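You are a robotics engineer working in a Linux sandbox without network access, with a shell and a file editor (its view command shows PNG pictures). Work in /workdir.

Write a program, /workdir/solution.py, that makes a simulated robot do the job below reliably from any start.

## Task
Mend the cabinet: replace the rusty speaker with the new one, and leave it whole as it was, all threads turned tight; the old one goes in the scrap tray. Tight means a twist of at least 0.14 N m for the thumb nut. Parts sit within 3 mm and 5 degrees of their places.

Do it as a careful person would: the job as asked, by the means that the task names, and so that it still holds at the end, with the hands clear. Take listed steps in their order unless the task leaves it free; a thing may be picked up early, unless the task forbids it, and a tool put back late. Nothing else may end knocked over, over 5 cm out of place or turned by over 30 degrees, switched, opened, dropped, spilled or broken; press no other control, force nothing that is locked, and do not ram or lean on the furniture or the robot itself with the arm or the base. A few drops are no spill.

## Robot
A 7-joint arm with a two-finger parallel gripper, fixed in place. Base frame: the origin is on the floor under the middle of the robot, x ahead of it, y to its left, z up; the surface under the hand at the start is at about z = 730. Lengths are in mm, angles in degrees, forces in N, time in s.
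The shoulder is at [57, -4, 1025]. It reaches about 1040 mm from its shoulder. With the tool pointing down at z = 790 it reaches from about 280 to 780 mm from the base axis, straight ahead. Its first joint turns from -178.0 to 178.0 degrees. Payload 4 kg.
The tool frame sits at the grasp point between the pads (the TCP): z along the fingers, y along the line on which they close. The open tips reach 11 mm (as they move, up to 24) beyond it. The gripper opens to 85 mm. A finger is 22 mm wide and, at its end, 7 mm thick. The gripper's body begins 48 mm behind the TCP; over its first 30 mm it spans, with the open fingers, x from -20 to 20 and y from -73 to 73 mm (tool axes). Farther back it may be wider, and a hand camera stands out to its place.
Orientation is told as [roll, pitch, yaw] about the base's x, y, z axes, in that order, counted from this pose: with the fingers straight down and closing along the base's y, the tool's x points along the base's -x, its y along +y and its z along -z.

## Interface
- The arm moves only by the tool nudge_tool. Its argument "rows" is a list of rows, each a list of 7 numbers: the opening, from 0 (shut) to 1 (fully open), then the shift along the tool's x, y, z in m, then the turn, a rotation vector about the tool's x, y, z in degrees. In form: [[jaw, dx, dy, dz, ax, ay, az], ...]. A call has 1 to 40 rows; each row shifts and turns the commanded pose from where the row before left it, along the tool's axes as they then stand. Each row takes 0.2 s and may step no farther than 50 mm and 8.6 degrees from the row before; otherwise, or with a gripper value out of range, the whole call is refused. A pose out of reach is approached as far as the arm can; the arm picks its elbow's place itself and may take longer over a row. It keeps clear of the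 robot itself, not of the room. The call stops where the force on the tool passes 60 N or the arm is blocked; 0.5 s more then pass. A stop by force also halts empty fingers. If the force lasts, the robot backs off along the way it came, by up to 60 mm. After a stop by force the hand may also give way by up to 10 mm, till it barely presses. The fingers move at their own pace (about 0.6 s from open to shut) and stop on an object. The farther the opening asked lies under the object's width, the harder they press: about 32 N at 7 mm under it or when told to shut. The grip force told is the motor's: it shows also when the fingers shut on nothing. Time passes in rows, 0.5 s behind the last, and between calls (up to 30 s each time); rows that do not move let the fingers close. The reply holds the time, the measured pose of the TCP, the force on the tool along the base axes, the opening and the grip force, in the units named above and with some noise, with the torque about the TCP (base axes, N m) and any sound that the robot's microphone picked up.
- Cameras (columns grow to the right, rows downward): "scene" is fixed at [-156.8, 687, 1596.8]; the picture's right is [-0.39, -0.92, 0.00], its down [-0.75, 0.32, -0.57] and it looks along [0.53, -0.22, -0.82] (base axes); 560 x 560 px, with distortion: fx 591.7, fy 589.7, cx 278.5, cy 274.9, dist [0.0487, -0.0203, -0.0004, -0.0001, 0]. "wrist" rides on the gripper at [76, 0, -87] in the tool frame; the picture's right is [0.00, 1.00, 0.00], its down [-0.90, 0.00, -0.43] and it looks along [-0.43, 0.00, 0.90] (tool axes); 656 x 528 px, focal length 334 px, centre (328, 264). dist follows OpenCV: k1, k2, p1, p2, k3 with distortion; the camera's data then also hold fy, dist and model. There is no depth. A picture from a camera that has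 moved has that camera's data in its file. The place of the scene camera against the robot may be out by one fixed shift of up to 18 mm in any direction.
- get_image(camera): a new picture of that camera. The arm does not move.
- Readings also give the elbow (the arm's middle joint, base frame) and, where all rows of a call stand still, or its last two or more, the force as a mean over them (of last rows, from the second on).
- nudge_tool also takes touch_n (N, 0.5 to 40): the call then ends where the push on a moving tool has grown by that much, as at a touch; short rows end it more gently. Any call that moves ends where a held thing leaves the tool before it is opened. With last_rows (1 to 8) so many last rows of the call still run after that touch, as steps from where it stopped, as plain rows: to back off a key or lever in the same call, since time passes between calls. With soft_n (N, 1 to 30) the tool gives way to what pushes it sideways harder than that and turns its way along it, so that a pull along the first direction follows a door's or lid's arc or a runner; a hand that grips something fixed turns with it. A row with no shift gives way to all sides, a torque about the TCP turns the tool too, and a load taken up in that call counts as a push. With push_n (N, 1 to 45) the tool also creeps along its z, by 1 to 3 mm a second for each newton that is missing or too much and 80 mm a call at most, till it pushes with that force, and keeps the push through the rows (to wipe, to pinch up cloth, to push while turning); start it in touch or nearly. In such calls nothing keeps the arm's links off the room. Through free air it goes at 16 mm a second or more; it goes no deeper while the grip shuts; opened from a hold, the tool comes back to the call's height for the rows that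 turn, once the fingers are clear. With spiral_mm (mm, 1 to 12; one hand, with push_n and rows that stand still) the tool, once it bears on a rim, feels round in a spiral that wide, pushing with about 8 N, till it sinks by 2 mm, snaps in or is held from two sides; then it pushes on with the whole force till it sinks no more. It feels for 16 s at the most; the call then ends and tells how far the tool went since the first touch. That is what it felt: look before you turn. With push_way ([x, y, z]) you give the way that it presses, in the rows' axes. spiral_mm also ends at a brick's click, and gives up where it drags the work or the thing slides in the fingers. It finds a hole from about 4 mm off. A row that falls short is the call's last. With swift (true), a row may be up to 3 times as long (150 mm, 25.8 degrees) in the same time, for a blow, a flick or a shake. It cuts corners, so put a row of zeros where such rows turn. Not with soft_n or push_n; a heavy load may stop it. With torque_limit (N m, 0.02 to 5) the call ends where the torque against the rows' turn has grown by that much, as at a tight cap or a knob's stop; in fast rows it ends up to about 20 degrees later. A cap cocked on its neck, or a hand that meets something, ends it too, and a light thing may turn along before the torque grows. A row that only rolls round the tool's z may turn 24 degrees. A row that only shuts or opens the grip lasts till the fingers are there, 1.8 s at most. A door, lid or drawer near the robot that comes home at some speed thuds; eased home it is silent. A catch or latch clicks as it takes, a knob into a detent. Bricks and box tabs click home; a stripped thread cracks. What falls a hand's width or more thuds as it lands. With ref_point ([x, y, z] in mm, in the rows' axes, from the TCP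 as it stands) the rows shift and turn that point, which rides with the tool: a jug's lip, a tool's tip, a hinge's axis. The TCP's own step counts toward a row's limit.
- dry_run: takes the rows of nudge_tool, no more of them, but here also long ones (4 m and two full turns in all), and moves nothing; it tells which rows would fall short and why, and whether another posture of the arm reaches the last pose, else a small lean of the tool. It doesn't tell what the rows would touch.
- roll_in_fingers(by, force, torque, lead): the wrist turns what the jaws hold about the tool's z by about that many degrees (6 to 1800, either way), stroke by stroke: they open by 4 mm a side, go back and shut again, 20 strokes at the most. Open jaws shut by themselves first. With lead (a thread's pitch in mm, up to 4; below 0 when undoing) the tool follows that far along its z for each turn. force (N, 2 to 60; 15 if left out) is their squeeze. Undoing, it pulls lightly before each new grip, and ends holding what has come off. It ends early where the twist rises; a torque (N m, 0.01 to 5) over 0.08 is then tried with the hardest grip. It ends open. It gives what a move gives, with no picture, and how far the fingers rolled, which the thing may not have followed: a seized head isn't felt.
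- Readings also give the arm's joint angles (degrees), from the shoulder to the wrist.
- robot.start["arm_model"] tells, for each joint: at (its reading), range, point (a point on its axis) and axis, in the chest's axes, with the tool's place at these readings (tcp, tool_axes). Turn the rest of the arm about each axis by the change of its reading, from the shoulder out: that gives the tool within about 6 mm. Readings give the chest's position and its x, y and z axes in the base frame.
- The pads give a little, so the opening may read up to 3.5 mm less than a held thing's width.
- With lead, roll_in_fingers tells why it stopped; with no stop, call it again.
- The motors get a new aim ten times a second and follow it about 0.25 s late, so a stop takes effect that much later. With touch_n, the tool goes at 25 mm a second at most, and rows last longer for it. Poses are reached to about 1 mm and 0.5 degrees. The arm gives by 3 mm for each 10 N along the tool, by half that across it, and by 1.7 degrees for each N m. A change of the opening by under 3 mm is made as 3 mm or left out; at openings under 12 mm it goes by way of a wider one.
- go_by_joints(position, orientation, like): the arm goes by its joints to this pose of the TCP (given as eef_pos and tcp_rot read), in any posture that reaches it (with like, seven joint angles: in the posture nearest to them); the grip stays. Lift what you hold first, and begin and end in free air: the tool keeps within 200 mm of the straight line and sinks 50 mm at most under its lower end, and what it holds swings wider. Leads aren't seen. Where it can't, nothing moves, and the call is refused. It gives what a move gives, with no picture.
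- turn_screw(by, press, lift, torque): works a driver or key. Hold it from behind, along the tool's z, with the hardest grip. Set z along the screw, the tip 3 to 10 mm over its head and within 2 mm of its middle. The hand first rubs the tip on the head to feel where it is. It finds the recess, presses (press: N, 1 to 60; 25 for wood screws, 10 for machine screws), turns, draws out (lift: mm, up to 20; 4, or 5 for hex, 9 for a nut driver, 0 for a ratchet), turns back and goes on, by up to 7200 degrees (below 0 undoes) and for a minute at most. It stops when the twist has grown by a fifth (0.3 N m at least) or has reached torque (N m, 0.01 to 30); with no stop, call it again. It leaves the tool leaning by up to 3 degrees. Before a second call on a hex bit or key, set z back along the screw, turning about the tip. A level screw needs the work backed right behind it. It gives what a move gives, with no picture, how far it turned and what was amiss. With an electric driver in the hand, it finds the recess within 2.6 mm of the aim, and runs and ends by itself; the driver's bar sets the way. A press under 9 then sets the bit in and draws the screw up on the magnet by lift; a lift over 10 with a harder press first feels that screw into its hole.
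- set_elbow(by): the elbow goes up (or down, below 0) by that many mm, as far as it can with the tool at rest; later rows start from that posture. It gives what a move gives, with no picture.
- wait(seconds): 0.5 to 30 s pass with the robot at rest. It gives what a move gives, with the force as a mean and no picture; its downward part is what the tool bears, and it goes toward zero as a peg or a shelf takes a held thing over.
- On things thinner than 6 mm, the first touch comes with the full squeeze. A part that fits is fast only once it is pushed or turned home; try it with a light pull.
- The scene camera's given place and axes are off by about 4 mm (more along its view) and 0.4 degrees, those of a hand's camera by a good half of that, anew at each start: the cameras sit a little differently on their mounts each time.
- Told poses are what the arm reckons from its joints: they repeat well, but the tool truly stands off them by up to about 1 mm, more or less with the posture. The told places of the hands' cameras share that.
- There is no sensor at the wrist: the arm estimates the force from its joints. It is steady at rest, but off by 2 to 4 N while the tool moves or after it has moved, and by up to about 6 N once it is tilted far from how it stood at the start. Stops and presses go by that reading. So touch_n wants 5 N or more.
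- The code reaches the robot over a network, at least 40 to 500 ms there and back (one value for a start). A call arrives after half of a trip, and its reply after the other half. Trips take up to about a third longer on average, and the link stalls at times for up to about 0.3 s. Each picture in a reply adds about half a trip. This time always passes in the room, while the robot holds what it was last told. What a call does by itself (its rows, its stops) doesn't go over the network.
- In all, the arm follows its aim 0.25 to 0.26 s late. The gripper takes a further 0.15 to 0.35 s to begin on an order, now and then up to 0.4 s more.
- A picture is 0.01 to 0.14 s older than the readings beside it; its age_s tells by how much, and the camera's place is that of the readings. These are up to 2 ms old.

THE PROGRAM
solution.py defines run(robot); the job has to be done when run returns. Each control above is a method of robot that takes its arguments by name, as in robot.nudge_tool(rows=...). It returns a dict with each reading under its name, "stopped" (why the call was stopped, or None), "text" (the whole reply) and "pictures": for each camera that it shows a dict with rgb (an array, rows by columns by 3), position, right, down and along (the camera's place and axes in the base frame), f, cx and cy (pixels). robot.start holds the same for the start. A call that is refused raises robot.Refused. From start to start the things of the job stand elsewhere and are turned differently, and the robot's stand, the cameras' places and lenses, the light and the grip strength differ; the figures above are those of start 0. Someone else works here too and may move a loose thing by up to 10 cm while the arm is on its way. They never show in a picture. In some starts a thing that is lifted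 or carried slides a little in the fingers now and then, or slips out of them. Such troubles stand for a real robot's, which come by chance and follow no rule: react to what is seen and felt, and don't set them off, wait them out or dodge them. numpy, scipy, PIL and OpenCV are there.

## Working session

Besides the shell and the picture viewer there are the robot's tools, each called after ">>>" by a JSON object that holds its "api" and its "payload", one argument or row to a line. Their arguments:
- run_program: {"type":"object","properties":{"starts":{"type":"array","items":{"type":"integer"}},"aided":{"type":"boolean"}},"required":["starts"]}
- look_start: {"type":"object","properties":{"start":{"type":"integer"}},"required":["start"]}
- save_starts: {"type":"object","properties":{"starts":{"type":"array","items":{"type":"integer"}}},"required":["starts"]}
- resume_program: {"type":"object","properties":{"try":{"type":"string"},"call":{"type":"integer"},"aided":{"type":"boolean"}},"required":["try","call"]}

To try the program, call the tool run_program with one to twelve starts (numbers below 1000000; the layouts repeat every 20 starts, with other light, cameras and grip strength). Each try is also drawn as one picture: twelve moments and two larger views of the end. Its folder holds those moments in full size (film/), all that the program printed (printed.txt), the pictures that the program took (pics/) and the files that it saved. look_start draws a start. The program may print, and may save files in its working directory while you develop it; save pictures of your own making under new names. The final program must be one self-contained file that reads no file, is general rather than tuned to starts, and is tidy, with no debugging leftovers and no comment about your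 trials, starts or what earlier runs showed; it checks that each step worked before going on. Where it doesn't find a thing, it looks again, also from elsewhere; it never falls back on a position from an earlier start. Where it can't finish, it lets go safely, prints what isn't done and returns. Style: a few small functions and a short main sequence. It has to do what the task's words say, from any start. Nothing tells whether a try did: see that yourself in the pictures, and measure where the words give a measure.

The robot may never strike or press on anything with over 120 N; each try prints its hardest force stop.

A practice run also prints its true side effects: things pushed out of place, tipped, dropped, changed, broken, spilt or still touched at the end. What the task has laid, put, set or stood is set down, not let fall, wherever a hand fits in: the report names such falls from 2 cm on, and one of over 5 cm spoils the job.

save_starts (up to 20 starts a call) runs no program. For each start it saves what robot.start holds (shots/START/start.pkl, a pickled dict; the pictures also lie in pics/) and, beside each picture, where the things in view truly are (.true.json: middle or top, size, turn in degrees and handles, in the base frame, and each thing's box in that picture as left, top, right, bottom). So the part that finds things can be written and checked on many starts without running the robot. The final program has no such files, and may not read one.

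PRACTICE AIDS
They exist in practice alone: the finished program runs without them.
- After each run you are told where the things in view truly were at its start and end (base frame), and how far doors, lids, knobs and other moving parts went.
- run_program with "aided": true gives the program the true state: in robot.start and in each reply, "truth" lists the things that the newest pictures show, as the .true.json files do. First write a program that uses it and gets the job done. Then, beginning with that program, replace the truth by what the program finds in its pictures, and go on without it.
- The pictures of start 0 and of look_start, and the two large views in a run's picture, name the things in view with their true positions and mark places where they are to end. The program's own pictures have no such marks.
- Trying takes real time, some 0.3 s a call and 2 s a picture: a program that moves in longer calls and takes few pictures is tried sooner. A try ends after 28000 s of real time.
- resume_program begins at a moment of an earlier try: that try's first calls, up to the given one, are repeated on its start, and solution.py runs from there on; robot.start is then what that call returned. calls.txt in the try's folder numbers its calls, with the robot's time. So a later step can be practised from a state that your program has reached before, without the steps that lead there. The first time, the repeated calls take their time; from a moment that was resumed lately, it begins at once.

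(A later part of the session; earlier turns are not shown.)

```bash
cd /workdir && sed -n 1,440p dev/sol.py
```

```text
"""Swaps the rusty speaker of a cabinet for the new one.

Lengths are in mm, angles in degrees. A pose is [x, y, z, yaw, tilt about x, tilt about y] with z up; that of
a part lies in the middle of its underside, that of the cabinet in the middle of its baffle.
"""
from collections import namedtuple
from contextlib import suppress

import cv2
import numpy as np
from scipy import fft
from scipy.ndimage import uniform_filter
from scipy.optimize import least_squares, minimize
from scipy.spatial.transform import Rotation

BENCH = 735                                             # rough height of the work; the true one is felt
BAFFLE, WALL, STUD = 16, 24, 15                         # baffle over the mat; walls and studs over the baffle
FLANGE, MAGNET, NUT_TOP = 4, 58, 18.8                   # heights within the parts
CORNERS = [(60, -60), (-60, 60), (-60, -60), (60, 60)]  # the studs, crosswise
PITCH, THREAD = 0.8, 5                                  # a nut's travel: per turn and in all
STROKE, ADVANCE = 288, 0.64                             # one turn of the wrist, and how far it takes a nut
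PARKING = (92, 39)                                      # where a nut waits on the baffle, beside its stud
TIPS, NUT_GRIP, SEAT_GRIP = 24, 28, 32                  # the TCP over the fingertips, a held nut's foot and its seat
SHOULDER, REACH, HAND = (60, 0, 1025), 724, 310         # the wrist, HAND behind the TCP, stays within REACH
DOWN = np.diag([-1.0, 1.0, -1.0])                       # tool axes in the hand's upright frame


class Trouble(Exception):
    """A step has not worked."""


# ---------------------------------------------------------------- poses

def turn(*rotvec):
    return Rotation.from_rotvec(rotvec, degrees=True).as_matrix()


def wrap(angle, period=360):
    return (angle + period / 2) % period - period / 2


def at(x=0, y=0, z=0, yaw=0):
    return np.array([x, y, z, yaw, 0, 0], float)


def matrix(pose):
    frame = np.eye(4)
    frame[:3, :3], frame[:3, 3] = turn(pose[4], pose[5], 0) @ turn(0, 0, pose[3]), pose[:3]
    return frame


def pose_of(frame, near_yaw):
    tilt = np.degrees(np.cross([0, 0, 1], frame[:3, 2]) / np.sinc(np.arccos(min(frame[2, 2], 1)) / np.pi))
    level = turn(*-tilt) @ frame[:3, :3]
    yaw = near_yaw + wrap(np.degrees(np.arctan2(level[1, 0], level[0, 0])) - near_yaw)
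    return np.r_[frame[:3, 3], yaw, tilt[:2]]


def within(frame, pose):
    """The pose in the base frame of what has this pose in the given frame."""
    return pose_of(matrix(frame) @ matrix(pose), frame[3] + pose[3])


def inverse(pose):
    return pose_of(np.linalg.inv(matrix(pose)), -pose[3])


def placed(points, pose):
    frame = matrix(pose)
    return points[..., :3] @ frame[:3, :3].T + frame[:3, 3]


def apart(a, b):
    return np.hypot(a[0] - b[0], a[1] - b[1])


def facing(place):
    """The hand's yaw over this place with the wrist in mid-range; the camera is then on the far side."""
    return np.degrees(np.arctan2(place[1], place[0])) - 180


def squared(pose):
    """The pose made level, and turned by the quarter turns that bring it nearest to facing."""
    return at(*pose[:3], facing(pose) + wrap(pose[3] - facing(pose), 90))


def leaning(pose, lean):
    """The level pose with its z leaning toward its x."""
    return np.r_[pose[:4], lean * turn(0, 0, pose[3])[:2, 1]]


def reaching(place, offset):
    """The hand's pose at this offset from the place, leaning as far as the arm's reach asks."""
    for lean in range(0, 42, 2):
        hand = within(leaning(at(*place[:3], facing(place)), lean), offset)
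        if np.linalg.norm(within(hand, at(z=HAND))[:3] - SHOULDER) < REACH:
            break
    return hand


# ---------------------------------------------------------------- what the things look like
# An outline has a row for each edge point: its place, its direction, and the side it is seen from
# (1 its left, -1 its right, 0 both).

def arc(x, y, z, radius, count, first=0, last=360):
    angle = np.radians(first + (np.arange(count) + 0.5) * (last - first) / count)
    cos, sin, zero = np.cos(angle), np.sin(angle), np.zeros(count)
    return np.column_stack([x + radius * cos, y + radius * sin, z + zero, -sin, cos, zero, zero])


def box(half_x, half_y, z, side=0):
    sides = (1, 0, half_x, half_y), (0, 1, half_y, half_x), (-1, 0, half_x, half_y), (0, -1, half_y, half_x)
    return np.array([[out * x - along * y, out * y + along * x, z, -y, x, 0, side]
                     for x, y, out, half in sides for along in np.linspace(22 - half, half - 22, 30)])


def nut_edges(x=0, y=0, z=0):
    return np.vstack([arc(x, y, z + NUT_TOP, 10.1, 32), arc(x, y, z + NUT_TOP, 2.55, 16)])


def speaker_edges():
    parts = [arc(0, 0, FLANGE, 67.7, 32), arc(0, 0, MAGNET, 26.2, 32)]
    for x, y in CORNERS:
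        out = facing((-x, -y))
        parts += [arc(0, 0, FLANGE, 79.7, 16, out + 12, out + 78), arc(x, y, FLANGE, 9.5, 16, out - 95, out + 95),
                  arc(x, y, FLANGE, 2.9, 12)]
    return np.vstack(parts)


WALLS = np.vstack([box(108, 98, 0, side=1), box(108, 98, WALL, side=-1), box(120, 110, WALL, side=1)])
SPEAKER = speaker_edges()
SEATED_NUTS = np.vstack([nut_edges(x, y, FLANGE) for x, y in CORNERS])
STUD_TIPS = np.vstack([arc(x, y, STUD, 2, 24) for x, y in CORNERS])
NUT_BODY = np.array([np.vstack([arc(0, 0, z - NUT_TOP / 2, radius, 16)[:, :3] for z in ends])
                     for radius, *ends in ((6, 0, 2), (4.5, 2, 10), (11, 10, 18.4))])   # collar, neck and head

# symmetry: the turn after which the edges repeat; slack: how far each figure of the pose may be out;
# patch, redness: where the colour is read, and the bounds of red over green there; cell: the step of the search;
# height: of the hand for a close look; width: in the fingers; share: of the edges that has to be seen.
Thing = namedtuple('Thing', 'name edges symmetry slack patch redness cell height width share', defaults=(None, 0.65))
CABINET = Thing('cabinet', WALLS, 180, (9, 9, 2, 3), box(100, 92, 0), (1, 1.45), 2.5, 160)
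TRAY = Thing('scrap tray', box(100.2, 100.2, 23), 90, (9, 9, 0, 3), arc(0, 0, 4, 92, 24), (1.9, 99), 2.5, 200)
NEW = Thing('new speaker', SPEAKER, 90, (9, 9, 5, 5, 3, 3), arc(0, 0, FLANGE, 74, 24), (0, 1.22), 2, 150, 56)
OLD = NEW._replace(name='rusty speaker', edges=np.vstack([SPEAKER, arc(0, 0, MAGNET, 19, 48)]),
                   redness=(1.22, 1.9), share=0.48)
NUT = Thing('thumb nut', nut_edges(), 1, (5, 5), arc(0, 0, NUT_TOP, 7, 12), (0, 1.9), 0.8, 85, 22, 0.82)


# ---------------------------------------------------------------- seeing

class View:
    """A wrist picture; opening is that of the fingers in it, mount the camera's offset from its told place."""

    def __init__(self, picture, opening, mount):
        self.picture, self.opening, self.mount = picture, opening, mount
        self.rgb = cv2.GaussianBlur(picture['rgb'].astype(np.float32), (0, 0), 0.7)
        self.eye = np.array(picture['position'])
        self.axes = np.column_stack([picture['right'], picture['down'], picture['along']])

    def project(self, points):
        local = ((points - self.eye) @ self.axes - self.mount[:3]) @ turn(*self.mount[3:])
        flat = local[..., :2] / np.maximum(local[..., 2:], 1)
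        return flat * self.picture['f'] + [self.picture['cx'], self.picture['cy']]

    def shows(self, pixels):
        """Which pixels lie in the picture and are not hidden by the fingers."""
        column, row = pixels[..., 0], pixels[..., 1]
        middle = self.rgb.shape[1] / 2
        between = (abs(column - middle) < 1.3 * self.opening) & (row < 480)
        return (abs(column - middle) < middle - 4) & (row > 3) & ((row < 296) | between)

    def sample(self, pixels):
        return cv2.remap(self.rgb, pixels.astype(np.float32), None, cv2.INTER_LINEAR, borderMode=cv2.BORDER_REPLICATE)

    def from_above(self, pose, cell, size):
        """The plane of this pose as seen from above, and which of its cells the picture shows."""
        x, y = np.meshgrid(*[(np.arange(size) - size // 2) * cell] * 2)
        pixels = self.project(placed(np.dstack([x, y, 0 * x]), pose))
        return self.sample(pixels), self.shows(pixels)


def match(view, edges, pose, reach):
    """Pairs the edge points in view with the strongest picture edge within reach pixels across them."""
    points, ahead = placed(edges, pose), placed(edges[:, :3] + 0.1 * edges[:, 3:6], pose)
    pixels = view.project(points)
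    across = (view.project(ahead) - pixels)[:, ::-1] * [1, -1]
    across /= np.linalg.norm(across, axis=1, keepdims=True)
    shown = view.shows(pixels) & (edges[:, 6] * np.cross(ahead - points, view.eye - points)[:, 2] >= 0)
    steps = np.arange(-reach - 1, reach + 1.1, 0.5)
    profile = view.sample(pixels[:, None] + steps[:, None] * across[:, None])
    slope = np.linalg.norm(profile[:, 2:] - profile[:, :-2], axis=2)
    before, peak, after = slope[:, :-2], slope[:, 1:-1], slope[:, 2:]
    worth = peak * ((peak >= before) & (peak > after) & (peak > 6)) * np.exp(-0.5 * (steps[2:-2] / reach) ** 2)
    best = np.arange(len(edges)), worth.argmax(1)
    shift = steps[2:-2][best[1]] + 0.25 * (before - after)[best] / np.minimum((before - 2 * peak + after)[best], -1e-6)
    good = shown & (worth[best] > 0)
    return edges[good], (pixels + shift[:, None] * across)[good], across[good], shown.sum()


def fit(views, edges, guess, slack, reaches=(8, 4, 2, 2)):
    """The pose that lays the edges on those in the views, and the share of the shown ones that then agree.

    slack tells how far each figure of the pose may be out; six more figures free the camera's mount too.
    """
    start, slack, step = np.r_[guess, views[0].mount], np.r_[slack, np.zeros(12 - len(slack))], np.zeros(12)

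    def adopt(step):
        for view in views:
            view.mount = (start + step * slack)[6:]
        return (start + step * slack)[:6]

    def misfit(step):
        pose = adopt(step)
        return np.concatenate([((view.project(placed(points, pose)) - seen) * across).sum(1)
                               for view, (points, seen, across, _) in zip(views, matches)])

    def cost(step, scale):
        miss = misfit(step) / scale
        return np.r_[np.sign(miss) * scale * np.sqrt(np.log1p(miss ** 2)), step]

    for reach in reaches:
        matches = [match(view, edges, adopt(step), reach) for view in views]
        step = least_squares(cost, step, args=[reach / 4], max_nfev=15).x
    shown = max(sum(count for *_, count in matches), len(edges) / 4)
    return adopt(step), (abs(misfit(step)) < 0.8).sum() / shown


def search(view, thing, near, size=384):
    """Yields the poses round near at which the thing's outline suits the picture, the best first."""
    yaws = np.arange(0, thing.symmetry, 3)
    spectra = np.zeros((len(yaws), size, size), np.complex64)
    for level in np.unique(thing.edges[:, 2]):
        top, shown = view.from_above(at(*near[:2], near[2] + level), thing.cell, size)
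        grain = ((cv2.Sobel(top, -1, 1, 0) + 1j * cv2.Sobel(top, -1, 0, 1)) ** 2).sum(2)
        grain = fft.fft2(uniform_filter(grain * shown / (abs(grain) + 40000), 3))
        edges = thing.edges[thing.edges[:, 2] == level]
        for k, yaw in enumerate(yaws):
            stamp, ways = np.zeros((size, size), np.complex64), placed(edges[:, 3:], at(yaw=yaw))
            column, row = np.round(placed(edges, at(yaw=yaw))[:, :2] / thing.cell).astype(int).T
            np.add.at(stamp, (row, column), -(ways[:, 0] + 1j * ways[:, 1]) ** 2)
            spectra[k] += grain * fft.fft2(stamp).conj()
    scores = fft.ifft2(spectra).real
    for _ in range(40):
        k, row, column = np.unravel_index(scores.argmax(), scores.shape)
        yield at(*near[:2] + (np.array([column, row]) - size // 2) * thing.cell, near[2], yaws[k])
        alike = abs(wrap(yaws - yaws[k], thing.symmetry)) < 46
        scores[alike, max(row - 3, 0):row + 4, max(column - 3, 0):column + 4] = -np.inf


def coloured(view, thing, pose):
    pixels = view.project(placed(thing.patch, pose))
    colours = view.sample(pixels[None])[0][view.shows(pixels)] + 1
    return len(colours) > 3 and thing.redness[0] < np.median(colours[:, 0] / colours[:, 1]) < thing.redness[1]


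def find(view, thing, near):
    """The thing's pose in this view, or None; of several nuts the nearest."""
    best, most = None, -np.inf
    for rank, guess in enumerate([g for g in search(view, thing, near) if coloured(view, thing, g)][:6]):
        pose, share = fit([view], thing.edges, guess, thing.slack, (14 if thing is TRAY else 5, 3, 2, 2))
        pose[3] = near[3] + wrap(pose[3] - near[3], thing.symmetry)
        worth = share - 0.02 * rank - (thing is NUT) * apart(pose, near) / 100
        if share > thing.share and worth > most:
            best, most = pose, worth
    return best


def label(view, speaker):
    """The print on a speaker's magnet, scaled for comparing."""
    grey = view.from_above(within(speaker, at(z=MAGNET)), 0.4, 64)[0].mean(2)
    grey -= uniform_filter(grey, 15)
    return grey / np.linalg.norm(grey)


def brass(rgb):
    """How much each pixel looks like brass, from 0 to 1."""
    red, green, blue = np.moveaxis(rgb + 5, -1, 0)
    return np.clip(np.maximum(0.67, green / red - 0.2) - blue / green, 0, 0.1) * 10


def glint(view, cabinet, near, others):
    """A place round near, in the work's area, that shows brass and is none of the others; or None."""
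    plane = at(*near[:2], cabinet[2] + 10)
    top, shown = view.from_above(plane, 2, 300)
    places = plane[:3] + np.dstack(np.meshgrid(*[np.arange(-300, 300, 2)] * 2, 0))
    shown &= (abs(placed(places, inverse(squared(cabinet)))[..., :2] - (50, 0)) < (190, 400)).all(2)
    for other in others:
        shown &= apart(places.T, other).T > 18
    blobs = uniform_filter(brass(top) * shown, 9) * (1 - apart(places.T, near).T / 800)
    return at(*places.reshape(-1, 3)[blobs.argmax()]) if blobs.max() > 0.12 else None


def nut_body(middle, axis):
    axis = axis / np.linalg.norm(axis)
    return middle + NUT_BODY @ Rotation.align_vectors([axis], [[0, 0, 1]])[0].as_matrix().T


def fit_body(views, near):
    """The middle and axis at which a fallen nut best covers the brass in the views, and how well it does."""
    corners = [np.round(view.project(near[:3])) - 64 for view in views]
    grid = np.dstack(np.meshgrid(*[np.arange(128)] * 2))
    crops = np.array([view.sample(corner + grid) for view, corner in zip(views, corners)])
    glare = crops[..., 1] > np.maximum(0.94 * crops[..., 0], 200)
    weights = brass(crops) - 0.35 * ~glare

    def covered(figures):
        body, masks = nut_body(figures[:3], figures[3:]), np.zeros(weights.shape, np.uint8)
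        for view, corner, mask in zip(views, corners, masks):
            for part in view.project(body) - corner:
                cv2.fillConvexPoly(mask, cv2.convexHull((part * 16).astype(np.int32)), 1, shift=4)
        return weights[masks > 0]

    starts = [np.r_[near[:2], near[2] + rise, axis]
              for rise in (0, -14) for axis in ((0, 0, -10), *arc(0, 0, 0, 10, 6)[:, :3])]
    ends = [minimize(lambda figures: -covered(figures).sum(), start, method='Nelder-Mead',
                     options=dict(initial_simplex=start + 5 * np.eye(7, 6), xatol=0.2, fatol=5)).x for start in starts]
    best = max(ends, key=lambda figures: covered(figures).sum() * (figures[5] < 3 * np.hypot(*figures[3:5])))
    return best[:3], best[3:] / np.linalg.norm(best[3:]), covered(best).mean()


def nut_pose(views, near):
    """How a nut lies: a level pose under its middle with x toward its head, and how far that is up, from 1 to -1."""
    middle, axis, cover = fit_body(views, near)
    heights = nut_body(middle, axis)[..., 2]
    standing, share = fit(views, NUT.edges, at(*middle[:2], heights[-1].max() - NUT_TOP), (5, 5, 5), (10, 6, 3, 2))
    if share > NUT.share:
        return standing, 1
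    return (at(*middle[:2], heights.min(), facing(-axis)), axis[2]) if cover > 0.3 else None


# ---------------------------------------------------------------- moving

class Arm:
    """The robot. line, roll and jaws make rows and move the aim on; send runs them."""

    def __init__(self, robot):
        self.robot, self.mount, self.opening = robot, np.zeros(6), 85
        self.clear = BENCH + 200                          # a height at which the empty hand passes over the work
        self.load = self.place = None                     # what is carried, and its pose, which is kept up to date
        self.held = self.home = None                      # its pose in the hand, and where it may be set down
        self.read(robot.start)

    def read(self, reply):
        frame = np.eye(4)
        frame[:3, :3] = Rotation.from_euler('xyz', reply['tcp_rot'], degrees=True).as_matrix()
        frame[:3, 3] = reply['eef_pos']
        self.width, self.stopped = reply['grip_width'], reply.get('stopped')
        self.pose = self.aim = pose_of(frame, facing(frame[:3, 3]) + reply['joint angles'][6])

    def line(self, goal, step=40):
        way = goal - self.aim
        count = int(max(np.linalg.norm(way[:3]) / step, np.linalg.norm(way[3:]) / 7.2)) + 1
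        frames = [matrix(pose) for pose in np.linspace(self.aim, goal, count + 1)]
        steps = [np.linalg.inv(a) @ b for a, b in zip(frames, frames[1:])]
        self.aim = goal
        return [[self.opening / 85, *DOWN @ s[:3, 3] / 1000,
                 *DOWN @ Rotation.from_matrix(s[:3, :3]).as_rotvec(degrees=True)] for s in steps]

    def roll(self, angle, rise=0):
        count = max(int(np.ceil(abs(angle) / 24)), 1)
        self.aim = within(self.aim, at(z=rise, yaw=angle))
        return [[self.opening / 85, 0, 0, -rise / count / 1000, 0, 0, -angle / count]] * count

    def jaws(self, opening):
        self.opening = opening
        return self.roll(0)

    def send(self, rows, free=True, **options):
        """Runs the rows and tells whether they were stopped. In free air the aim learns from the miss."""
        aim = self.aim
        for first in range(0, len(rows), 40):
            self.read(self.robot.nudge_tool(rows=np.array(rows[first:first + 40]).tolist(), **options))
            if self.stopped:
                break
        else:
            self.aim = aim + 0.3 * free * (self.pose - aim)
        if self.load:
            self.place[:] = within(self.pose, self.held)
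            if self.width < self.load.width - 7 or 'left the tool' in (self.stopped or ''):
                name, self.load = self.load.name, None
                raise Trouble(f'the {name} has slipped out of the fingers')
        return bool(self.stopped)

    def move(self, goal, step=40):
        if self.send(self.line(goal, step)) and np.linalg.norm((self.pose - goal)[:3]) > 8:
            raise Trouble(f'the arm did not get to its aim: {self.stopped}')

    def travel(self, goal, height=None):
        """Goes to the goal by way of a safe height."""
        height = height or self.clear
        if apart(self.aim, goal) > 3 or abs(self.aim[3] - goal[3]) > 3:
            if self.aim[2] < height - 2:
                self.move(self.aim + at(z=height - self.aim[2]))
            self.move(goal + at(z=max(height - goal[2], 0)))
        self.move(goal)

    def settle(self, goal):
        for _ in range(8):
            self.move(goal)
            if apart(self.pose, goal) < 0.35 and abs(self.pose[3] - goal[3]) < 0.25:
                break

    def lower(self, goal, force=6, margin=5):
        """Feels its way down to the goal and up to margin past it; returns how high over it the hand ends."""
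        if self.aim[2] < goal[2] + margin + 2 or not self.send(self.line(goal + at(z=margin), 4), touch_n=force):
            self.send(self.line(goal - at(z=margin), 1), touch_n=force)
        return self.pose[2] - goal[2]

    def look(self):
        return View(self.robot.get_image(camera='wrist')['pictures']['wrist'], self.width, self.mount)


def lookout(place, height, yaw=0):
    """The hand's pose that has the place in the middle of what the fingers leave of the picture."""
    return reaching(place, within(at(yaw=yaw), at(x=60 - 0.19 * height, z=height)))


def scout(arm, thing, near):
    """Looks for the thing from high up, ever farther to both sides."""
    for swing in (0, 20, -20, 45, -45, 75, -75):
        place = within(at(yaw=swing), near)
        arm.travel(lookout(place, 320))
        pose = find(arm.look(), thing, place)
        if pose is not None:
            return pose
    raise Trouble(f'the {thing.name} is nowhere to be seen')


def locate(arm, thing, pose):
    """Brings the thing's pose up to date: looks from close by until two looks agree. Returns the last view."""
    for _ in range(8):
        arm.travel(lookout(pose, thing.height))
        view = arm.look()
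        seen = find(view, thing, pose)
        steady = seen is not None and apart(seen, pose) < 1.5
        pose[:] = scout(arm, thing, pose) if seen is None else seen
        if steady:
            return view
    raise Trouble(f'the {thing.name} does not keep still')
```

```bash
cd /workdir && sed -n 440,900p dev/sol.py
```

```text
def lift(arm, thing, pose, home):
    """Draws the gripped thing slowly up from its pose."""
    arm.load, arm.place, arm.held, arm.home = thing, pose, within(inverse(arm.pose), pose), home
    if arm.send(arm.line(arm.aim + at(z=STUD + 4), 3), touch_n=20):
        arm.load = None
        raise Trouble(f'the {thing.name} is caught')


def take(arm, thing, pose, hand):
    """Goes down round the thing, shuts the fingers on it and lifts it."""
    arm.send(arm.jaws(thing.width + (12 if thing is NUT else 16)))
    arm.travel(hand + at(z=30))
    if arm.lower(hand, margin=0) > 3:
        raise Trouble(f'the fingers did not get round the {thing.name}')
    arm.settle(at(z=max(arm.pose[2] - hand[2], 0) * bool(arm.stopped)) + hand)
    arm.send(arm.jaws(0), free=False)
    if abs(arm.width - thing.width) > 5.5:
        raise Trouble(f'the fingers have missed the {thing.name}')
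    lift(arm, thing, pose, pose.copy())


def release(arm):
    """Opens the fingers a little if they are shut, and lifts the hand clear."""
    arm.load = None
    if arm.opening < arm.width - 3 or arm.width < 5:
        arm.send(arm.jaws(arm.width + 11), free=False)
    arm.move(arm.aim + at(z=max(arm.clear - arm.aim[2], 0)), 15)


def holding(arm, pose):
    """The hand's pose that puts its load at this pose."""
    return within(pose, inverse(arm.held))


def carry(arm, pose, height):
    """Carries the load, with its underside at this height, till it hangs over the pose."""
    arm.travel(holding(arm, pose + at(z=height - pose[2])), height - arm.held[2])


def set_down(arm, pose, height):
    """Stands the load at the pose; it may touch early if it has slid in the fingers."""
    carry(arm, pose, height)
    if not -6 < arm.lower(holding(arm, pose), margin=8) < 15:
        raise Trouble(f'the {arm.load.name} did not come to rest at its place')
    release(arm)


def let_go(arm):
    """Frees the hand; a load is first set down."""
    if arm.load:
        carry(arm, arm.home, arm.clear - (TIPS + 2 if arm.load is NUT else MAGNET))
        arm.lower(holding(arm, arm.home), margin=10)
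    release(arm)


def attempt(arm, step, *things):
    """Runs a step, up to six times if it goes wrong."""
    for count in range(6):
        try:
            if count:
                let_go(arm)
            return step(arm, *things)
        except Trouble as trouble:
            if count == 5:
                raise
            print(f'Trying again: {trouble}.')


# ---------------------------------------------------------------- the cabinet

def survey(arm):
    """Finds the cabinet, beginning where the scene camera points."""
    scene = arm.robot.start['pictures']['scene']
    eye, along = np.array(scene['position']), np.array(scene['along'])
    middle = (eye + along * (BENCH - eye[2]) / along[2])[:2]
    middle = at(*middle * 620 / np.linalg.norm(middle), BENCH + BAFFLE)
    hand = lookout(middle, 320)
    arm.read(arm.robot.go_by_joints(position=hand[:3].tolist(), orientation=[0, 0, float(wrap(hand[3]))],
                                    like=[float(hand[3] + 180), 30, 0, 60, 0, 90, 0]))
    return scout(arm, CABINET, middle)


def calibrate(arm, cabinet):
    """Feels the cabinet's height, then finds how the camera sits from several views of it.

    Returns the print on the rusty speaker.
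    """
    locate(arm, CABINET, cabinet)
    arm.send(arm.jaws(NUT.width))
    magnet = squared(cabinet) + at(z=MAGNET + TIPS)
    arm.travel(magnet + at(z=30))
    height = arm.lower(magnet, margin=12)
    if not arm.stopped:
        raise Trouble('the rusty speaker was not felt')
    cabinet[2] += height
    arm.clear = cabinet[2] + MAGNET + TIPS + 12
    arm.send(arm.line(magnet + at(z=30)) + arm.jaws(85))
    views = []
    for side, height, yaw in ((0, 145, 90), (70, 100, 0), (0, 145, -90), (-70, 100, 0), (0, 145, 0)):
        arm.travel(lookout(within(squared(cabinet), at(y=side)), height, yaw))
        views.append(arm.look())
    cabinet[:], share = fit(views, np.vstack([WALLS, SEATED_NUTS]), cabinet,
                            (5, 5, 0, 2, 0, 0, 5, 5, 5, 0.6, 0.6, 0.6), (12, 8, 5, 3, 2, 2))
    if share < 0.65:
        raise Trouble('the views of the cabinet do not agree')
    arm.mount = views[0].mount
    return label(views[-1], cabinet)


def check_cabinet(view, cabinet, parts):
    """Brings the cabinet's pose up to date from a close view; tells whether it was there."""
    seen, share = fit([view], np.vstack([WALLS, parts]), cabinet, (5, 5, 0, 2))
    if share > 0.35:
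        cabinet[:] = seen
    return share > 0.35


def thread_on(arm, cabinet, place, studs):
    """Lowers the load over the studs to this place in the cabinet, aiming by both as seen in one picture."""
    thing, gripped = arm.load, arm.held
    for dx, dy in ((0, 0), *arc(0, 0, 0, 0.9, 6, -30, 330)[[3, 0, 2, 5, 4, 1], :2], *arc(0, 0, 0, 1.8, 9)[:, :2]):
        yaw = holding(arm, within(cabinet, place))[3]
        aside = at(*turn(0, 0, yaw)[:, 0] * 18)
        carry(arm, within(cabinet, place) + aside, cabinet[2] + (STUD + 7 if thing is NUT else WALL + 10))
        view = arm.look()
        load, share = fit([view], thing.edges, within(arm.pose, arm.held), thing.slack, (16, 8, 4, 2, 2))
        arm.held = within(inverse(arm.pose), load)
        if share < 0.5 or thing is NUT and apart(arm.held, gripped) > 2:
            arm.held = gripped
            raise Trouble(f'the {thing.name} has shifted in the fingers')
        if not check_cabinet(view, cabinet, SPEAKER if thing is NUT else STUD_TIPS):
            raise Trouble('the cabinet has moved')
        seen, _ = fit([view], studs, cabinet, (1, 1, 0, 0.2), (3, 2, 2))
        hand = within(holding(arm, within(seen, place)), at(dx, dy))
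        arm.move(hand + at(z=arm.aim[2] - hand[2]))
        arm.settle(hand + at(z=STUD + 3 - place[2]))
        if arm.lower(hand, 6 if thing is NUT else 12) < 2.5:
            return
    raise Trouble(f'the {thing.name} does not go over the thread')


# ---------------------------------------------------------------- a nut that has got away

def parking(cabinet, corner):
    """Where the nut of this stud waits, turned so that the fingers close along the wall."""
    place = within(cabinet, at(*np.sign(corner) * PARKING))
    return at(*place[:3], facing(place) + 45 + wrap(place[3] - facing(place) - 45, 180))


def stray_nut(arm, cabinet, near, others):
    """Looks for a nut ever farther from near, then at it from all round; returns how it lies."""
    arm.send(arm.jaws(85))
    for x, y in ((0, 0), (120, 0), (-40, 90), (-40, -90), (120, 200), (120, -200)):
        arm.travel(lookout(within(squared(at(*near[:2], *cabinet[2:4])), at(x, y)), 200))
        place = glint(arm.look(), cabinet, near, others)
        if place is not None:
            views = []
            for yaw, back in ((-120, -20), (0, 70), (0, -20), (120, -20)):
                arm.travel(reaching(place, within(at(yaw=yaw), at(x=back, z=85))))
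                views.append(arm.look())
            if lie := nut_pose(views, place):
                return lie
    raise Trouble('a nut is nowhere to be seen')


def finger_room(cabinet, hand, others):
    """How far the fingers, open for a nut, are from the walls, the speaker, its studs and the other nuts."""
    tips = placed(np.array([(x, y, 0) for x in (-11, -4, 4, 11) for y in (-24, -17, 17, 24)]), hand).T
    x, y, _ = abs(placed(tips.T, inverse(cabinet)).T)
    return np.min([abs(np.maximum(x - 114, y - 104)) - 6, np.hypot(x - 108, y - 98) - 7, np.hypot(x, y) - 66,
                   np.hypot(x - 60, y - 60) - 3, *(apart(tips, other) - 11 for other in others)])


def best_grasp(cabinet, nut, up, others):
    """The upright hand's pose that has most room round a stray nut, and is square to it if it lies."""
    def worth(hand):
        askew = abs(wrap(hand[3] - nut[3], 90)) * (abs(up) < 0.9)
        return min(finger_room(cabinet, hand, others), 2) - askew / 40 - apart(hand, nut) / 10

    first = facing(nut) + wrap(nut[3] - facing(nut), 5)
    return max((within(at(*nut[:3], first + yaw), at(x=shift, z=NUT_GRIP - 1 + up))
                for yaw in range(-90, 90, 5) for shift in (0, -4, 4)), key=worth)


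def rake(arm, cabinet, nut):
    """Draws a nut out of a corner under the shut fingertips."""
    way = at(*(cabinet - nut)[:2] / apart(cabinet, nut))
    top = squared(at(*nut[:3], cabinet[3])) + 5 * way + at(z=20 + TIPS)
    arm.send(arm.jaws(0))
    arm.travel(top + at(z=15))
    arm.lower(top, margin=6)
    arm.send(arm.roll(0, -2) + arm.line(arm.aim + 18 * way, 2), free=False, touch_n=15)
    release(arm)


def tumble(arm, nut, up):
    """Raises a nut's head by a quarter turn: takes it with the hand leaning one way, sets it down leaning the other."""
    tips, end = within(nut, at(x=2.5 + 9.5 * min(up, 0), z=7)), within(leaning(nut + at(z=12), 60), at(z=TIPS))
    take(arm, NUT, nut, within(leaning(tips, 30), at(z=TIPS, yaw=180 * np.sign(facing(nut) - nut[3]))))
    arm.move(end + at(z=22))
    arm.lower(end, margin=8)
    release(arm)


def shift_nut(arm, cabinet, nut, hand, goal):
    beside = min(apart(place, cabinet) for place in np.linspace(nut, goal)) > 60
    take(arm, NUT, nut, hand)
    set_down(arm, goal, cabinet[2] + (WALL if beside else MAGNET) + 10)


def retrieve(arm, cabinet, corner, loose, spot):
    """Brings a stray nut to its parking place; one that has fallen over is first set upright at the free spot."""
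    nut, others = loose[corner], [loose.get(c, within(cabinet, at(*c))) for c in CORNERS if c != corner]
    spot = max((at(*spot[:3], facing(spot) + side) for side in (70, -70)),
               key=lambda pose: apart(within(pose, at(x=100)), cabinet))
    for _ in range(10):
        nut[:], up = stray_nut(arm, cabinet, nut, others)
        nut[3] = spot[3] + wrap(nut[3] - spot[3]) * (up > -0.9)
        hand = best_grasp(cabinet, nut, up, others)
        if finger_room(cabinet, hand, others) < 0.3 and apart(nut, cabinet) > 110:
            rake(arm, cabinet, nut)
        elif up == 1:
            nut[3] = hand[3]
            return shift_nut(arm, cabinet, nut, hand, parking(cabinet, corner))
        elif apart(nut, spot) < 40 and abs(nut[3] - spot[3]) < 20:
            tumble(arm, nut, up)
        else:
            yaw = np.clip(wrap(hand[3] + spot[3] - nut[3] - facing(spot)), -STROKE / 2, STROKE / 2)
            shift_nut(arm, cabinet, nut, hand, at(*spot[:3], facing(spot) + yaw + nut[3] - hand[3]))
    raise Trouble('a nut does not stay upright')


def parked_nut(arm, cabinet, corner, loose, spot):
    """Sees that this stud's nut stands at its parking place, and returns its pose."""
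    for _ in range(3):
        place = parking(cabinet, corner)
        if np.linalg.norm((loose[corner] - place)[:3]) < 6:
            arm.travel(lookout(place, NUT.height))
            seen = find(arm.look(), NUT, place)
            if seen is not None and apart(seen, place) < 4:
                loose[corner][:] = at(*seen[:3], place[3])
                return loose[corner]
        retrieve(arm, cabinet, corner, loose, spot)
    raise Trouble('a nut does not stay at its parking place')


# ---------------------------------------------------------------- the nuts

def over_nut(arm, cabinet, corner):
    """Looks at the nut on this stud; returns the pose of its seat and how high over that it is."""
    arm.send(arm.jaws(NUT.width + 10))
    for _ in range(2):
        seat = within(cabinet, at(*corner, FLANGE))
        arm.travel(within(at(*seat[:3], facing(seat)), at(x=10, z=70)))
        view = arm.look()
        if check_cabinet(view, cabinet, SPEAKER):
            seat = within(cabinet, at(*corner, FLANGE))
            raised, share = fit([view], NUT.edges, seat, (0, 0, 3))
            nut, _ = fit([view], NUT.edges, at(*seat[:2], raised[2] if raised[2] > seat[2] + 1 else seat[2]), (2, 2))
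            if share > 0.3:
                return at(*nut[:2], seat[2], facing(seat)), raised[2] - seat[2]
        locate(arm, CABINET, cabinet)
    raise Trouble('there is no nut on a stud that should have one')


def grip_round(arm, seat):
    hand = seat + at(z=SEAT_GRIP)
    arm.settle(hand + at(z=20))
    if arm.lower(hand, margin=0) > 2:
        raise Trouble('the fingers did not get round a nut')


def stroke(arm, seat, way):
    """Takes a new grip on the nut and gives it a turn of the wrist: way 1 undoes it, -1 does it up."""
    arm.send(arm.jaws(NUT.width + 10) + arm.roll(facing(seat) - way * STROKE / 2 - arm.aim[3]))
    rows = arm.line(at(*seat[:2], seat[2] + SEAT_GRIP, arm.aim[3])) + arm.jaws(NUT.width - 8)
    if arm.send(rows + arm.roll(way * STROKE, way * ADVANCE), free=False) or abs(arm.width - NUT.width) > 3:
        raise Trouble('the fingers have lost a nut that they were turning')


def comes_free(arm):
    """Tries the gripped nut with a light pull."""
    before = arm.pose[2]
    arm.send(arm.roll(0, 3.5) + arm.roll(0), free=False)
    if arm.pose[2] > before + 1.2:
        return True
    arm.send(arm.roll(0, -3.5), free=False)
    return False


def unscrew(arm, cabinet, corner):
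    """Undoes a nut and keeps hold of it; returns its pose."""
    seat, raised = over_nut(arm, cabinet, corner)
    grip_round(arm, seat)
    for count in range(1, 16):
        stroke(arm, seat, 1)
        grip = at(z=seat[2] + THREAD - arm.pose[2])
        if raised + count * ADVANCE > THREAD - 0.7 and comes_free(arm):
            arm.send(arm.jaws(0), free=False)
            return within(arm.pose, grip)
    raise Trouble('a nut does not come undone')


def remove_nut(arm, cabinet, corner, loose, spot):
    """Unscrews a nut and stands it beside its stud. loose has the poses of the nuts that are off their studs."""
    if corner not in loose:
        loose[corner] = unscrew(arm, cabinet, corner)
        lift(arm, NUT, loose[corner], parking(cabinet, corner))
        set_down(arm, parking(cabinet, corner), cabinet[2] + STUD + 7)
    parked_nut(arm, cabinet, corner, loose, spot)


def refit_nut(arm, cabinet, corner, loose, spot):
    """Sets a nut on its stud and runs it down."""
    if corner in loose:
        nut = parked_nut(arm, cabinet, corner, loose, spot)
        place = at(*corner, FLANGE + THREAD, nut[3] - cabinet[3])
        take(arm, NUT, nut, nut + at(z=NUT_GRIP))
        thread_on(arm, cabinet, place, STUD_TIPS[apart(STUD_TIPS.T, corner) < 5])
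        seat, raised, arm.load = at(*loose.pop(corner)[:2], cabinet[2] + FLANGE), THREAD, None
    else:
        seat, raised = over_nut(arm, cabinet, corner)
        grip_round(arm, seat)
    for _ in range(int(min(raised, THREAD) / ADVANCE)):
        stroke(arm, seat, -1)
    if arm.opening < NUT.width and comes_free(arm):
        raise Trouble('a nut has not taken its thread')
    release(arm)


def tighten(arm, cabinet, corner):
    """Turns a nut until the wrist feels it tight, and sees that it is down on the flange."""
    seat, raised = over_nut(arm, cabinet, corner)
    grip_round(arm, seat + at(z=np.clip(raised, 0, THREAD)))
    for torque in (0.23, 0.23, 0.19, 0.17):
        arm.read(arm.robot.roll_in_fingers(by=540, lead=PITCH, force=15, torque=torque))
        tight = 'torque asked' in (arm.stopped or '')
        if tight:
            break
    release(arm)
    if not tight or over_nut(arm, cabinet, corner)[1] > 1.2:
        raise Trouble('a nut is not tight')


# ---------------------------------------------------------------- the speakers

def take_speaker(arm, thing, speaker, yaw):
    """Takes a speaker by its magnet, with the hand at this yaw."""
    take(arm, thing, speaker, within(speaker, at(z=MAGNET + 3, yaw=yaw - speaker[3])))


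def scrap(arm, cabinet, old, tray):
    """Lifts the rusty speaker off its studs and lays it in the tray."""
    locate(arm, TRAY, tray)
    locate(arm, OLD, old)
    old[3] = squared(old)[3]
    take_speaker(arm, OLD, old, old[3])
    set_down(arm, squared(tray) + at(z=4), cabinet[2] + WALL + 10)
    locate(arm, TRAY, tray)
    locate(arm, OLD, old)
    if apart(old, tray) > 25 or old[2] > tray[2] + 9:
        raise Trouble('the rusty speaker does not lie in the tray')


def bring_near(arm, cabinet, new):
    """Moves the new speaker beside the cabinet if the upright hand does not reach it."""
    hand = reaching(new + at(z=MAGNET + 45), at(z=10)) - at(z=52)
    if np.linalg.norm(hand[4:]) > 1:
        take(arm, NEW, new, hand)
        front = squared(cabinet)
        beside = within(front, at(60, np.sign(within(inverse(front), new)[1]) * 240, -BAFFLE))
        set_down(arm, at(*beside[:3], new[3]), cabinet[2] + WALL + 10)


def fit_new(arm, cabinet, new, print_of_old):
    """Lays the new speaker over the studs, with its label the way the rusty one's was."""
    locate(arm, CABINET, cabinet)
    locate(arm, NEW, new)
    bring_near(arm, cabinet, new)
    view = locate(arm, NEW, new)
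    new[3] += max((0, 90, 180, 270), key=lambda yaw: (label(view, new + at(yaw=yaw)) * print_of_old).sum())
    ends = squared(cabinet)[3] + np.array([-90, 0, 90])
    starts = facing(new) + wrap(ends + new[3] - cabinet[3] - facing(new))
    best = np.argmin(abs(starts - facing(new)) + 0.8 * abs(ends - facing(cabinet)))
    new[3] = cabinet[3] + starts[best] - ends[best]
    take_speaker(arm, NEW, new, starts[best])
    thread_on(arm, cabinet, at(), STUD_TIPS)
    release(arm)
    locate(arm, NEW, new)
    if apart(new, cabinet) > 3 or new[2] > cabinet[2] + 2.5:
        raise Trouble('the new speaker does not lie on the baffle')


# ---------------------------------------------------------------- the job

def run(robot):
    arm, loose = Arm(robot), {}
    to_do = ['take the nuts off', 'scrap the rusty speaker', 'fit the new one', 'put the nuts on', 'tighten them']
    try:
        cabinet = survey(arm)
        print_of_old = attempt(arm, calibrate, cabinet)
        tray = scout(arm, TRAY, cabinet - at(z=BAFFLE))
        for corner in CORNERS:
            attempt(arm, remove_nut, cabinet, corner, loose, tray + at(z=4))
        to_do.pop(0)
        attempt(arm, scrap, cabinet, cabinet.copy(), tray)
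        to_do.pop(0)
        new = scout(arm, NEW, cabinet - at(z=BAFFLE))
        attempt(arm, fit_new, cabinet, new.copy(), print_of_old)
        to_do.pop(0)
        for corner in CORNERS:
            attempt(arm, refit_nut, cabinet, corner, loose, new)
        to_do.pop(0)
        for corner in CORNERS:
            attempt(arm, tighten, cabinet, corner)
        print('The new speaker is in, its nuts are tight, and the rusty one is in the tray.')
    except (Trouble, robot.Refused) as trouble:
        print(f'Stopped: {trouble}. Not done: {", ".join(to_do)}.')
    with suppress(Trouble, robot.Refused):
        attempt(arm, let_go)
        arm.move(reaching(arm.aim + at(z=150), at()))
```

```bash
cd /workdir && cat runs/016_start2/printed.txt; grep -n "DROP\|PRINT\|STEP\|grasp \|body " runs/016_start2/dbg.txt | cut -c1-230 | head -120; ls runs/016_start2 | head -30
```

```text
t=322.0 Trying again: the thumb nut did not come to rest at its place.
t=323.2 Trying again: the thumb nut has slipped out of the fingers.
t=777.2 Trying again: a nut does not stay upright.
t=1225.9 Trying again: a nut does not stay upright.
t=1639.6 Trying again: the thumb nut did not come to rest at its place.
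t=1766.6 FAILED 0 the thumb nut did not come to rest at its place
5:STEP calibrate after call 3
37:STEP remove_nut after call 31
81:STEP parked_nut after call 70
99:DROP 0 [445.09 461.62 776.9  -44.96   0.     0.  ]
100:STEP parked_nut after call 86
118:   body [437.22 463.97 765.2 ] [-0.99  0.09 -0.06] 0.5499972629918607 1.2s
120:   grasp [ 437.22  463.97  753.71 -185.      0.      0.  ] -0.06332782985574582 [437.22 463.97 780.65 -95.     0.     0.  ] room 2.920419293506474
153:   body [529.67 379.49 776.69] [ 0.11 -0.05 -0.99] 0.4116377456142615 1.5s
155:   grasp [530.55 379.27 759.16  -0.     0.     0.  ] 1 [ 530.55  379.27  787.16 -190.      0.      0.  ] room 2.7586128697277132
168:PRINT Trying again: the thumb nut did not come to rest at its place.
170:PRINT Trying again: the thumb nut has slipped out of the fingers.
190:   body [411.68 483.32 797.07] [ 0.03  0.11 -0.99] 0.5985885124330222 1.5s
192:   grasp [411.68 483.32 786.87 -92.76   0.     0.  ] -0.9934651555379403 [ 414.62  480.6   812.88 -222.76    0.      0.  ] room -1.3753072804126987
218:   body [411.59 484.39 796.73] [ 0.06 -0.18 -0.98] 0.6226644769999284 1.9s
220:   grasp [411.59 484.39 785.87 -92.76   0.     0.  ] -0.9827911755745681 [ 411.59  484.39  811.88 -132.76    0.      0.  ] room -1.15448274425583
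246:   body [412.29 483.11 797.12] [-0.11  0.16 -0.98] 0.6093429595888717 1.5s
248:   grasp [412.29 483.11 786.17 -92.76   0.     0.  ] -0.9813165963984654 [ 415.23  480.4   812.19 -222.76    0.      0.  ] room -0.799472599335985
274:   body [412.29 483.38 796.83] [-0.11  0.1  -0.99] 0.598191140710331 2.0s
276:   grasp [412.29 483.38 786.31 -92.76   0.     0.  ] -0.9887718665764177 [ 415.23  480.67  812.32 -222.76    0.      0.  ] room -0.9928205399231445
302:   body [410.72 484.48 789.05] [ 0.25 -0.21  0.95] 0.5890321991430537 2.0s
304:   grasp [410.72 484.48 778.23 -40.28   0.     0.  ] 0.9468091217863289 [ 410.72  484.48  806.18 -135.28    0.      0.  ] room -0.10293423647065936
330:   body [411.57 483.25 796.36] [-0.05  0.08 -0.99] 0.6369251134621385 1.9s
332:   grasp [411.57 483.25 786.3  -92.76   0.     0.  ] -0.9949373534814818 [ 414.51  480.54  812.31 -222.76    0.      0.  ] room -1.4078022428079464
358:   body [410.28 482.79 795.75] [ 0.23  0.23 -0.95] 0.591591095376324 1.9s
360:   grasp [410.28 482.79 783.74 -92.76   0.     0.  ] -0.9463617136257102 [ 410.28  482.79  809.79 -132.76    0.      0.  ] room -1.3565482283444368
386:   body [410.58 482.98 796.39] [ 0.14  0.08 -0.99] 0.6006446752790398 1.8s
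388:   grasp [410.58 482.98 785.78 -92.76   0.     0.  ] -0.9875030381784383 [ 410.58  482.98  811.79 -132.76    0.      0.  ] room -1.4362596771207023
414:   body [410.93 482.96 796.09] [ 0.02  0.11 -0.99] 0.6008650447389623 1.7s
416:   grasp [410.93 482.96 785.88 -92.76   0.     0.  ] -0.9933864549942522 [ 410.93  482.96  811.89 -132.76    0.      0.  ] room -1.69739562574334
442:   body [411.19 484.98 788.52] [ 0.   -0.41  0.91] 0.589470665979924 1.9s
444:   grasp [411.19 484.98 777.53 -89.9    0.     0.  ] 0.912833124894353 [ 411.19  484.98  805.45 -134.9     0.      0.  ] room -0.03396693546837071
453:PRINT Trying again: a nut does not stay upright.
472:   body [410.45 482.65 795.66] [ 0.07  0.16 -0.99] 0.6015876049661272 1.6s
474:   grasp [410.45 482.65 784.96 -92.76   0.     0.  ] -0.9853518843692674 [ 410.45  482.65  810.97 -132.76    0.      0.  ] room -1.576019123260835
500:   body [410.62 482.61 795.67] [ 0.03  0.17 -0.98] 0.6320835647167184 1.5s
502:   grasp [410.62 482.61 784.88 -92.76   0.     0.  ] -0.9844013955516049 [ 410.62  482.61  810.89 -132.76    0.      0.  ] room -1.7178510775285503
528:   body [410.29 482.7  795.36] [ 0.11  0.14 -0.98] 0.5958745565171487 1.6s
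530:   grasp [410.29 482.7  784.54 -92.76   0.     0.  ] -0.9838868098550037 [ 410.29  482.7   810.56 -132.76    0.      0.  ] room -1.4237987118818012
556:   body [410.57 482.86 795.58] [-0.01  0.1  -0.99] 0.6025677173334135 1.1s
558:   grasp [410.57 482.86 785.49 -92.76   0.     0.  ] -0.994581445974905 [ 410.57  482.86  811.49 -132.76    0.      0.  ] room -1.5122322443535268
584:   body [410.09 483.76 795.12] [ 0.1  -0.16 -0.98] 0.5938992133249291 2.0s
586:   grasp [410.09 483.76 784.21 -92.76   0.     0.  ] -0.9821603749562312 [ 410.09  483.76  810.23 -132.76    0.      0.  ] room -0.5422752592244962
612:   body [410.25 482.69 795.56] [ 0.04  0.11 -0.99] 0.5979874816480031 2.0s
614:   grasp [410.25 482.69 785.34 -92.76   0.     0.  ] -0.9930834934116363 [ 410.25  482.69  811.35 -132.76    0.      0.  ] room -1.406388125158827
640:   body [411.73 482.79 794.77] [-0.31  0.11 -0.94] 0.5867158452246394 2.1s
642:   grasp [411.73 482.79 782.71 -92.76   0.     0.  ] -0.9449839142752862 [ 414.67  480.08  808.76 -222.76    0.      0.  ] room -0.9719421049442474
668:   body [410.27 483.37 794.97] [-0.06 -0.14 -0.99] 0.5944548530751715 2.8s
670:   grasp [410.27 483.37 784.47 -92.76   0.     0.  ] -0.9890919244861226 [ 410.27  483.37  810.49 -132.76    0.      0.  ] room -0.9369643757653989
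696:   body [410.31 482.56 794.67] [-0.02  0.17 -0.99] 0.60562652763469 3.3s
698:   grasp [410.31 482.56 783.95 -92.76   0.     0.  ] -0.9854986535825032 [ 410.31  482.56  809.96 -132.76    0.      0.  ] room -1.5396933878630392
724:   body [410.1  482.65 794.8 ] [ 0.06  0.13 -0.99] 0.5948103958335442 1.8s
726:   grasp [410.1  482.65 784.37 -92.76   0.     0.  ] -0.9901383300474145 [ 410.1   482.65  810.38 -132.76    0.      0.  ] room -1.3286879864963623
735:PRINT Trying again: a nut does not stay upright.
754:   body [410.12 482.73 795.25] [ 0.01  0.06 -1.  ] 0.600661865966999 2.2s
756:   grasp [410.12 482.73 785.58 -92.76   0.     0.  ] -0.9980262373394557 [ 410.12  482.73  811.58 -132.76    0.      0.  ] room -1.2813496644794071
782:   body [410.25 482.86 794.99] [-0.06  0.02 -1.  ] 0.6045380702327291 4.3s
784:   grasp [410.25 482.86 785.29 -92.76   0.     0.  ] -0.9977590753229233 [ 410.25  482.86  811.29 -132.76    0.      0.  ] room -1.2890674070597328
810:   body [409.5  482.83 794.88] [ 0.18  0.01 -0.98] 0.5977887987354946 3.2s
812:   grasp [409.5  482.83 784.11 -92.76   0.     0.  ] -0.9844559957656824 [ 409.5   482.83  810.12 -132.76    0.      0.  ] room -0.7745925472915189
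838:   body [409.87 482.78 794.98] [ 0.04  0.1  -0.99] 0.6061231271294265 1.9s
840:   grasp [409.87 482.78 784.89 -92.76   0.     0.  ] -0.9944700028036858 [ 409.87  482.78  810.89 -132.76    0.      0.  ] room -1.072905804675088
866:   body [409.48 482.63 794.65] [ 0.16  0.11 -0.98] 0.5927342422883416 3.7s
868:   grasp [409.48 482.63 783.67 -92.76   0.     0.  ] -0.9807210074854881 [ 409.48  482.63  809.69 -132.76    0.      0.  ] room -0.9029438004614718
894:   body [410.26 482.95 794.49] [-0.13  0.02 -0.99] 0.599001791270198 2.2s
896:   grasp [410.26 482.95 784.11 -92.76   0.     0.  ] -0.9911702040413565 [ 410.26  482.95  810.12 -132.76    0.      0.  ] room -1.2252227853813906
922:   body [410.21 482.51 794.72] [-0.12  0.11 -0.99] 0.5929988050775977 4.1s
924:   grasp [410.21 482.51 784.09 -92.76   0.     0.  ] -0.9870007367799171 [ 410.21  482.51  810.1  -132.76    0.      0.  ] room -1.5037630803740427
950:   body [409.38 483.03 794.67] [ 0.1   0.03 -0.99] 0.5927481879603337 2.9s
952:   grasp [409.38 483.03 784.56 -92.76   0.     0.  ] -0.9943244846274192 [ 409.38  483.03  810.56 -132.76    0.      0.  ] room -0.550477711826133
978:   body [409.55 484.48 785.87] [ 0.03 -0.32  0.95] 0.603109449755806 4.4s
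980:   grasp [409.55 484.48 775.06 -84.91   0.     0.  ] 0.9486272283185339 [ 409.55  484.48  803.01 -134.91    0.      0.  ] room 0.7779610777899393
996:PRINT Trying again: the thumb nut did not come to rest at its place.
1020:   body [412.2  487.94 789.95] [ 0.    0.14 -0.99] 0.5317904759976599 4.7s
1022:   grasp [412.3  488.38 772.24  -0.     0.     0.  ] 1 [ 412.3   488.38  800.24 -135.      0.      0.  ] room 1.5855618168379664
1054:   body [412.13 470.41 780.39] [ 0.04  0.07 -1.  ] 0.486387559740167 3.6s
1056:   grasp [412.47 470.83 762.29  -0.     0.     0.  ] 1 [ 412.47  470.83  790.29 -220.      0.      0.  ] room 2.8899811574899417
1070:PRINT FAILED 0 the thumb nut did not come to rest at its place
calls.txt
dbg.txt
film
film.png
pics
printed.txt
solution.py
state_31_remove_nut.pkl
state_3_calibrate.pkl
state_70_parked_nut.pkl
state_86_parked_nut.pkl
```

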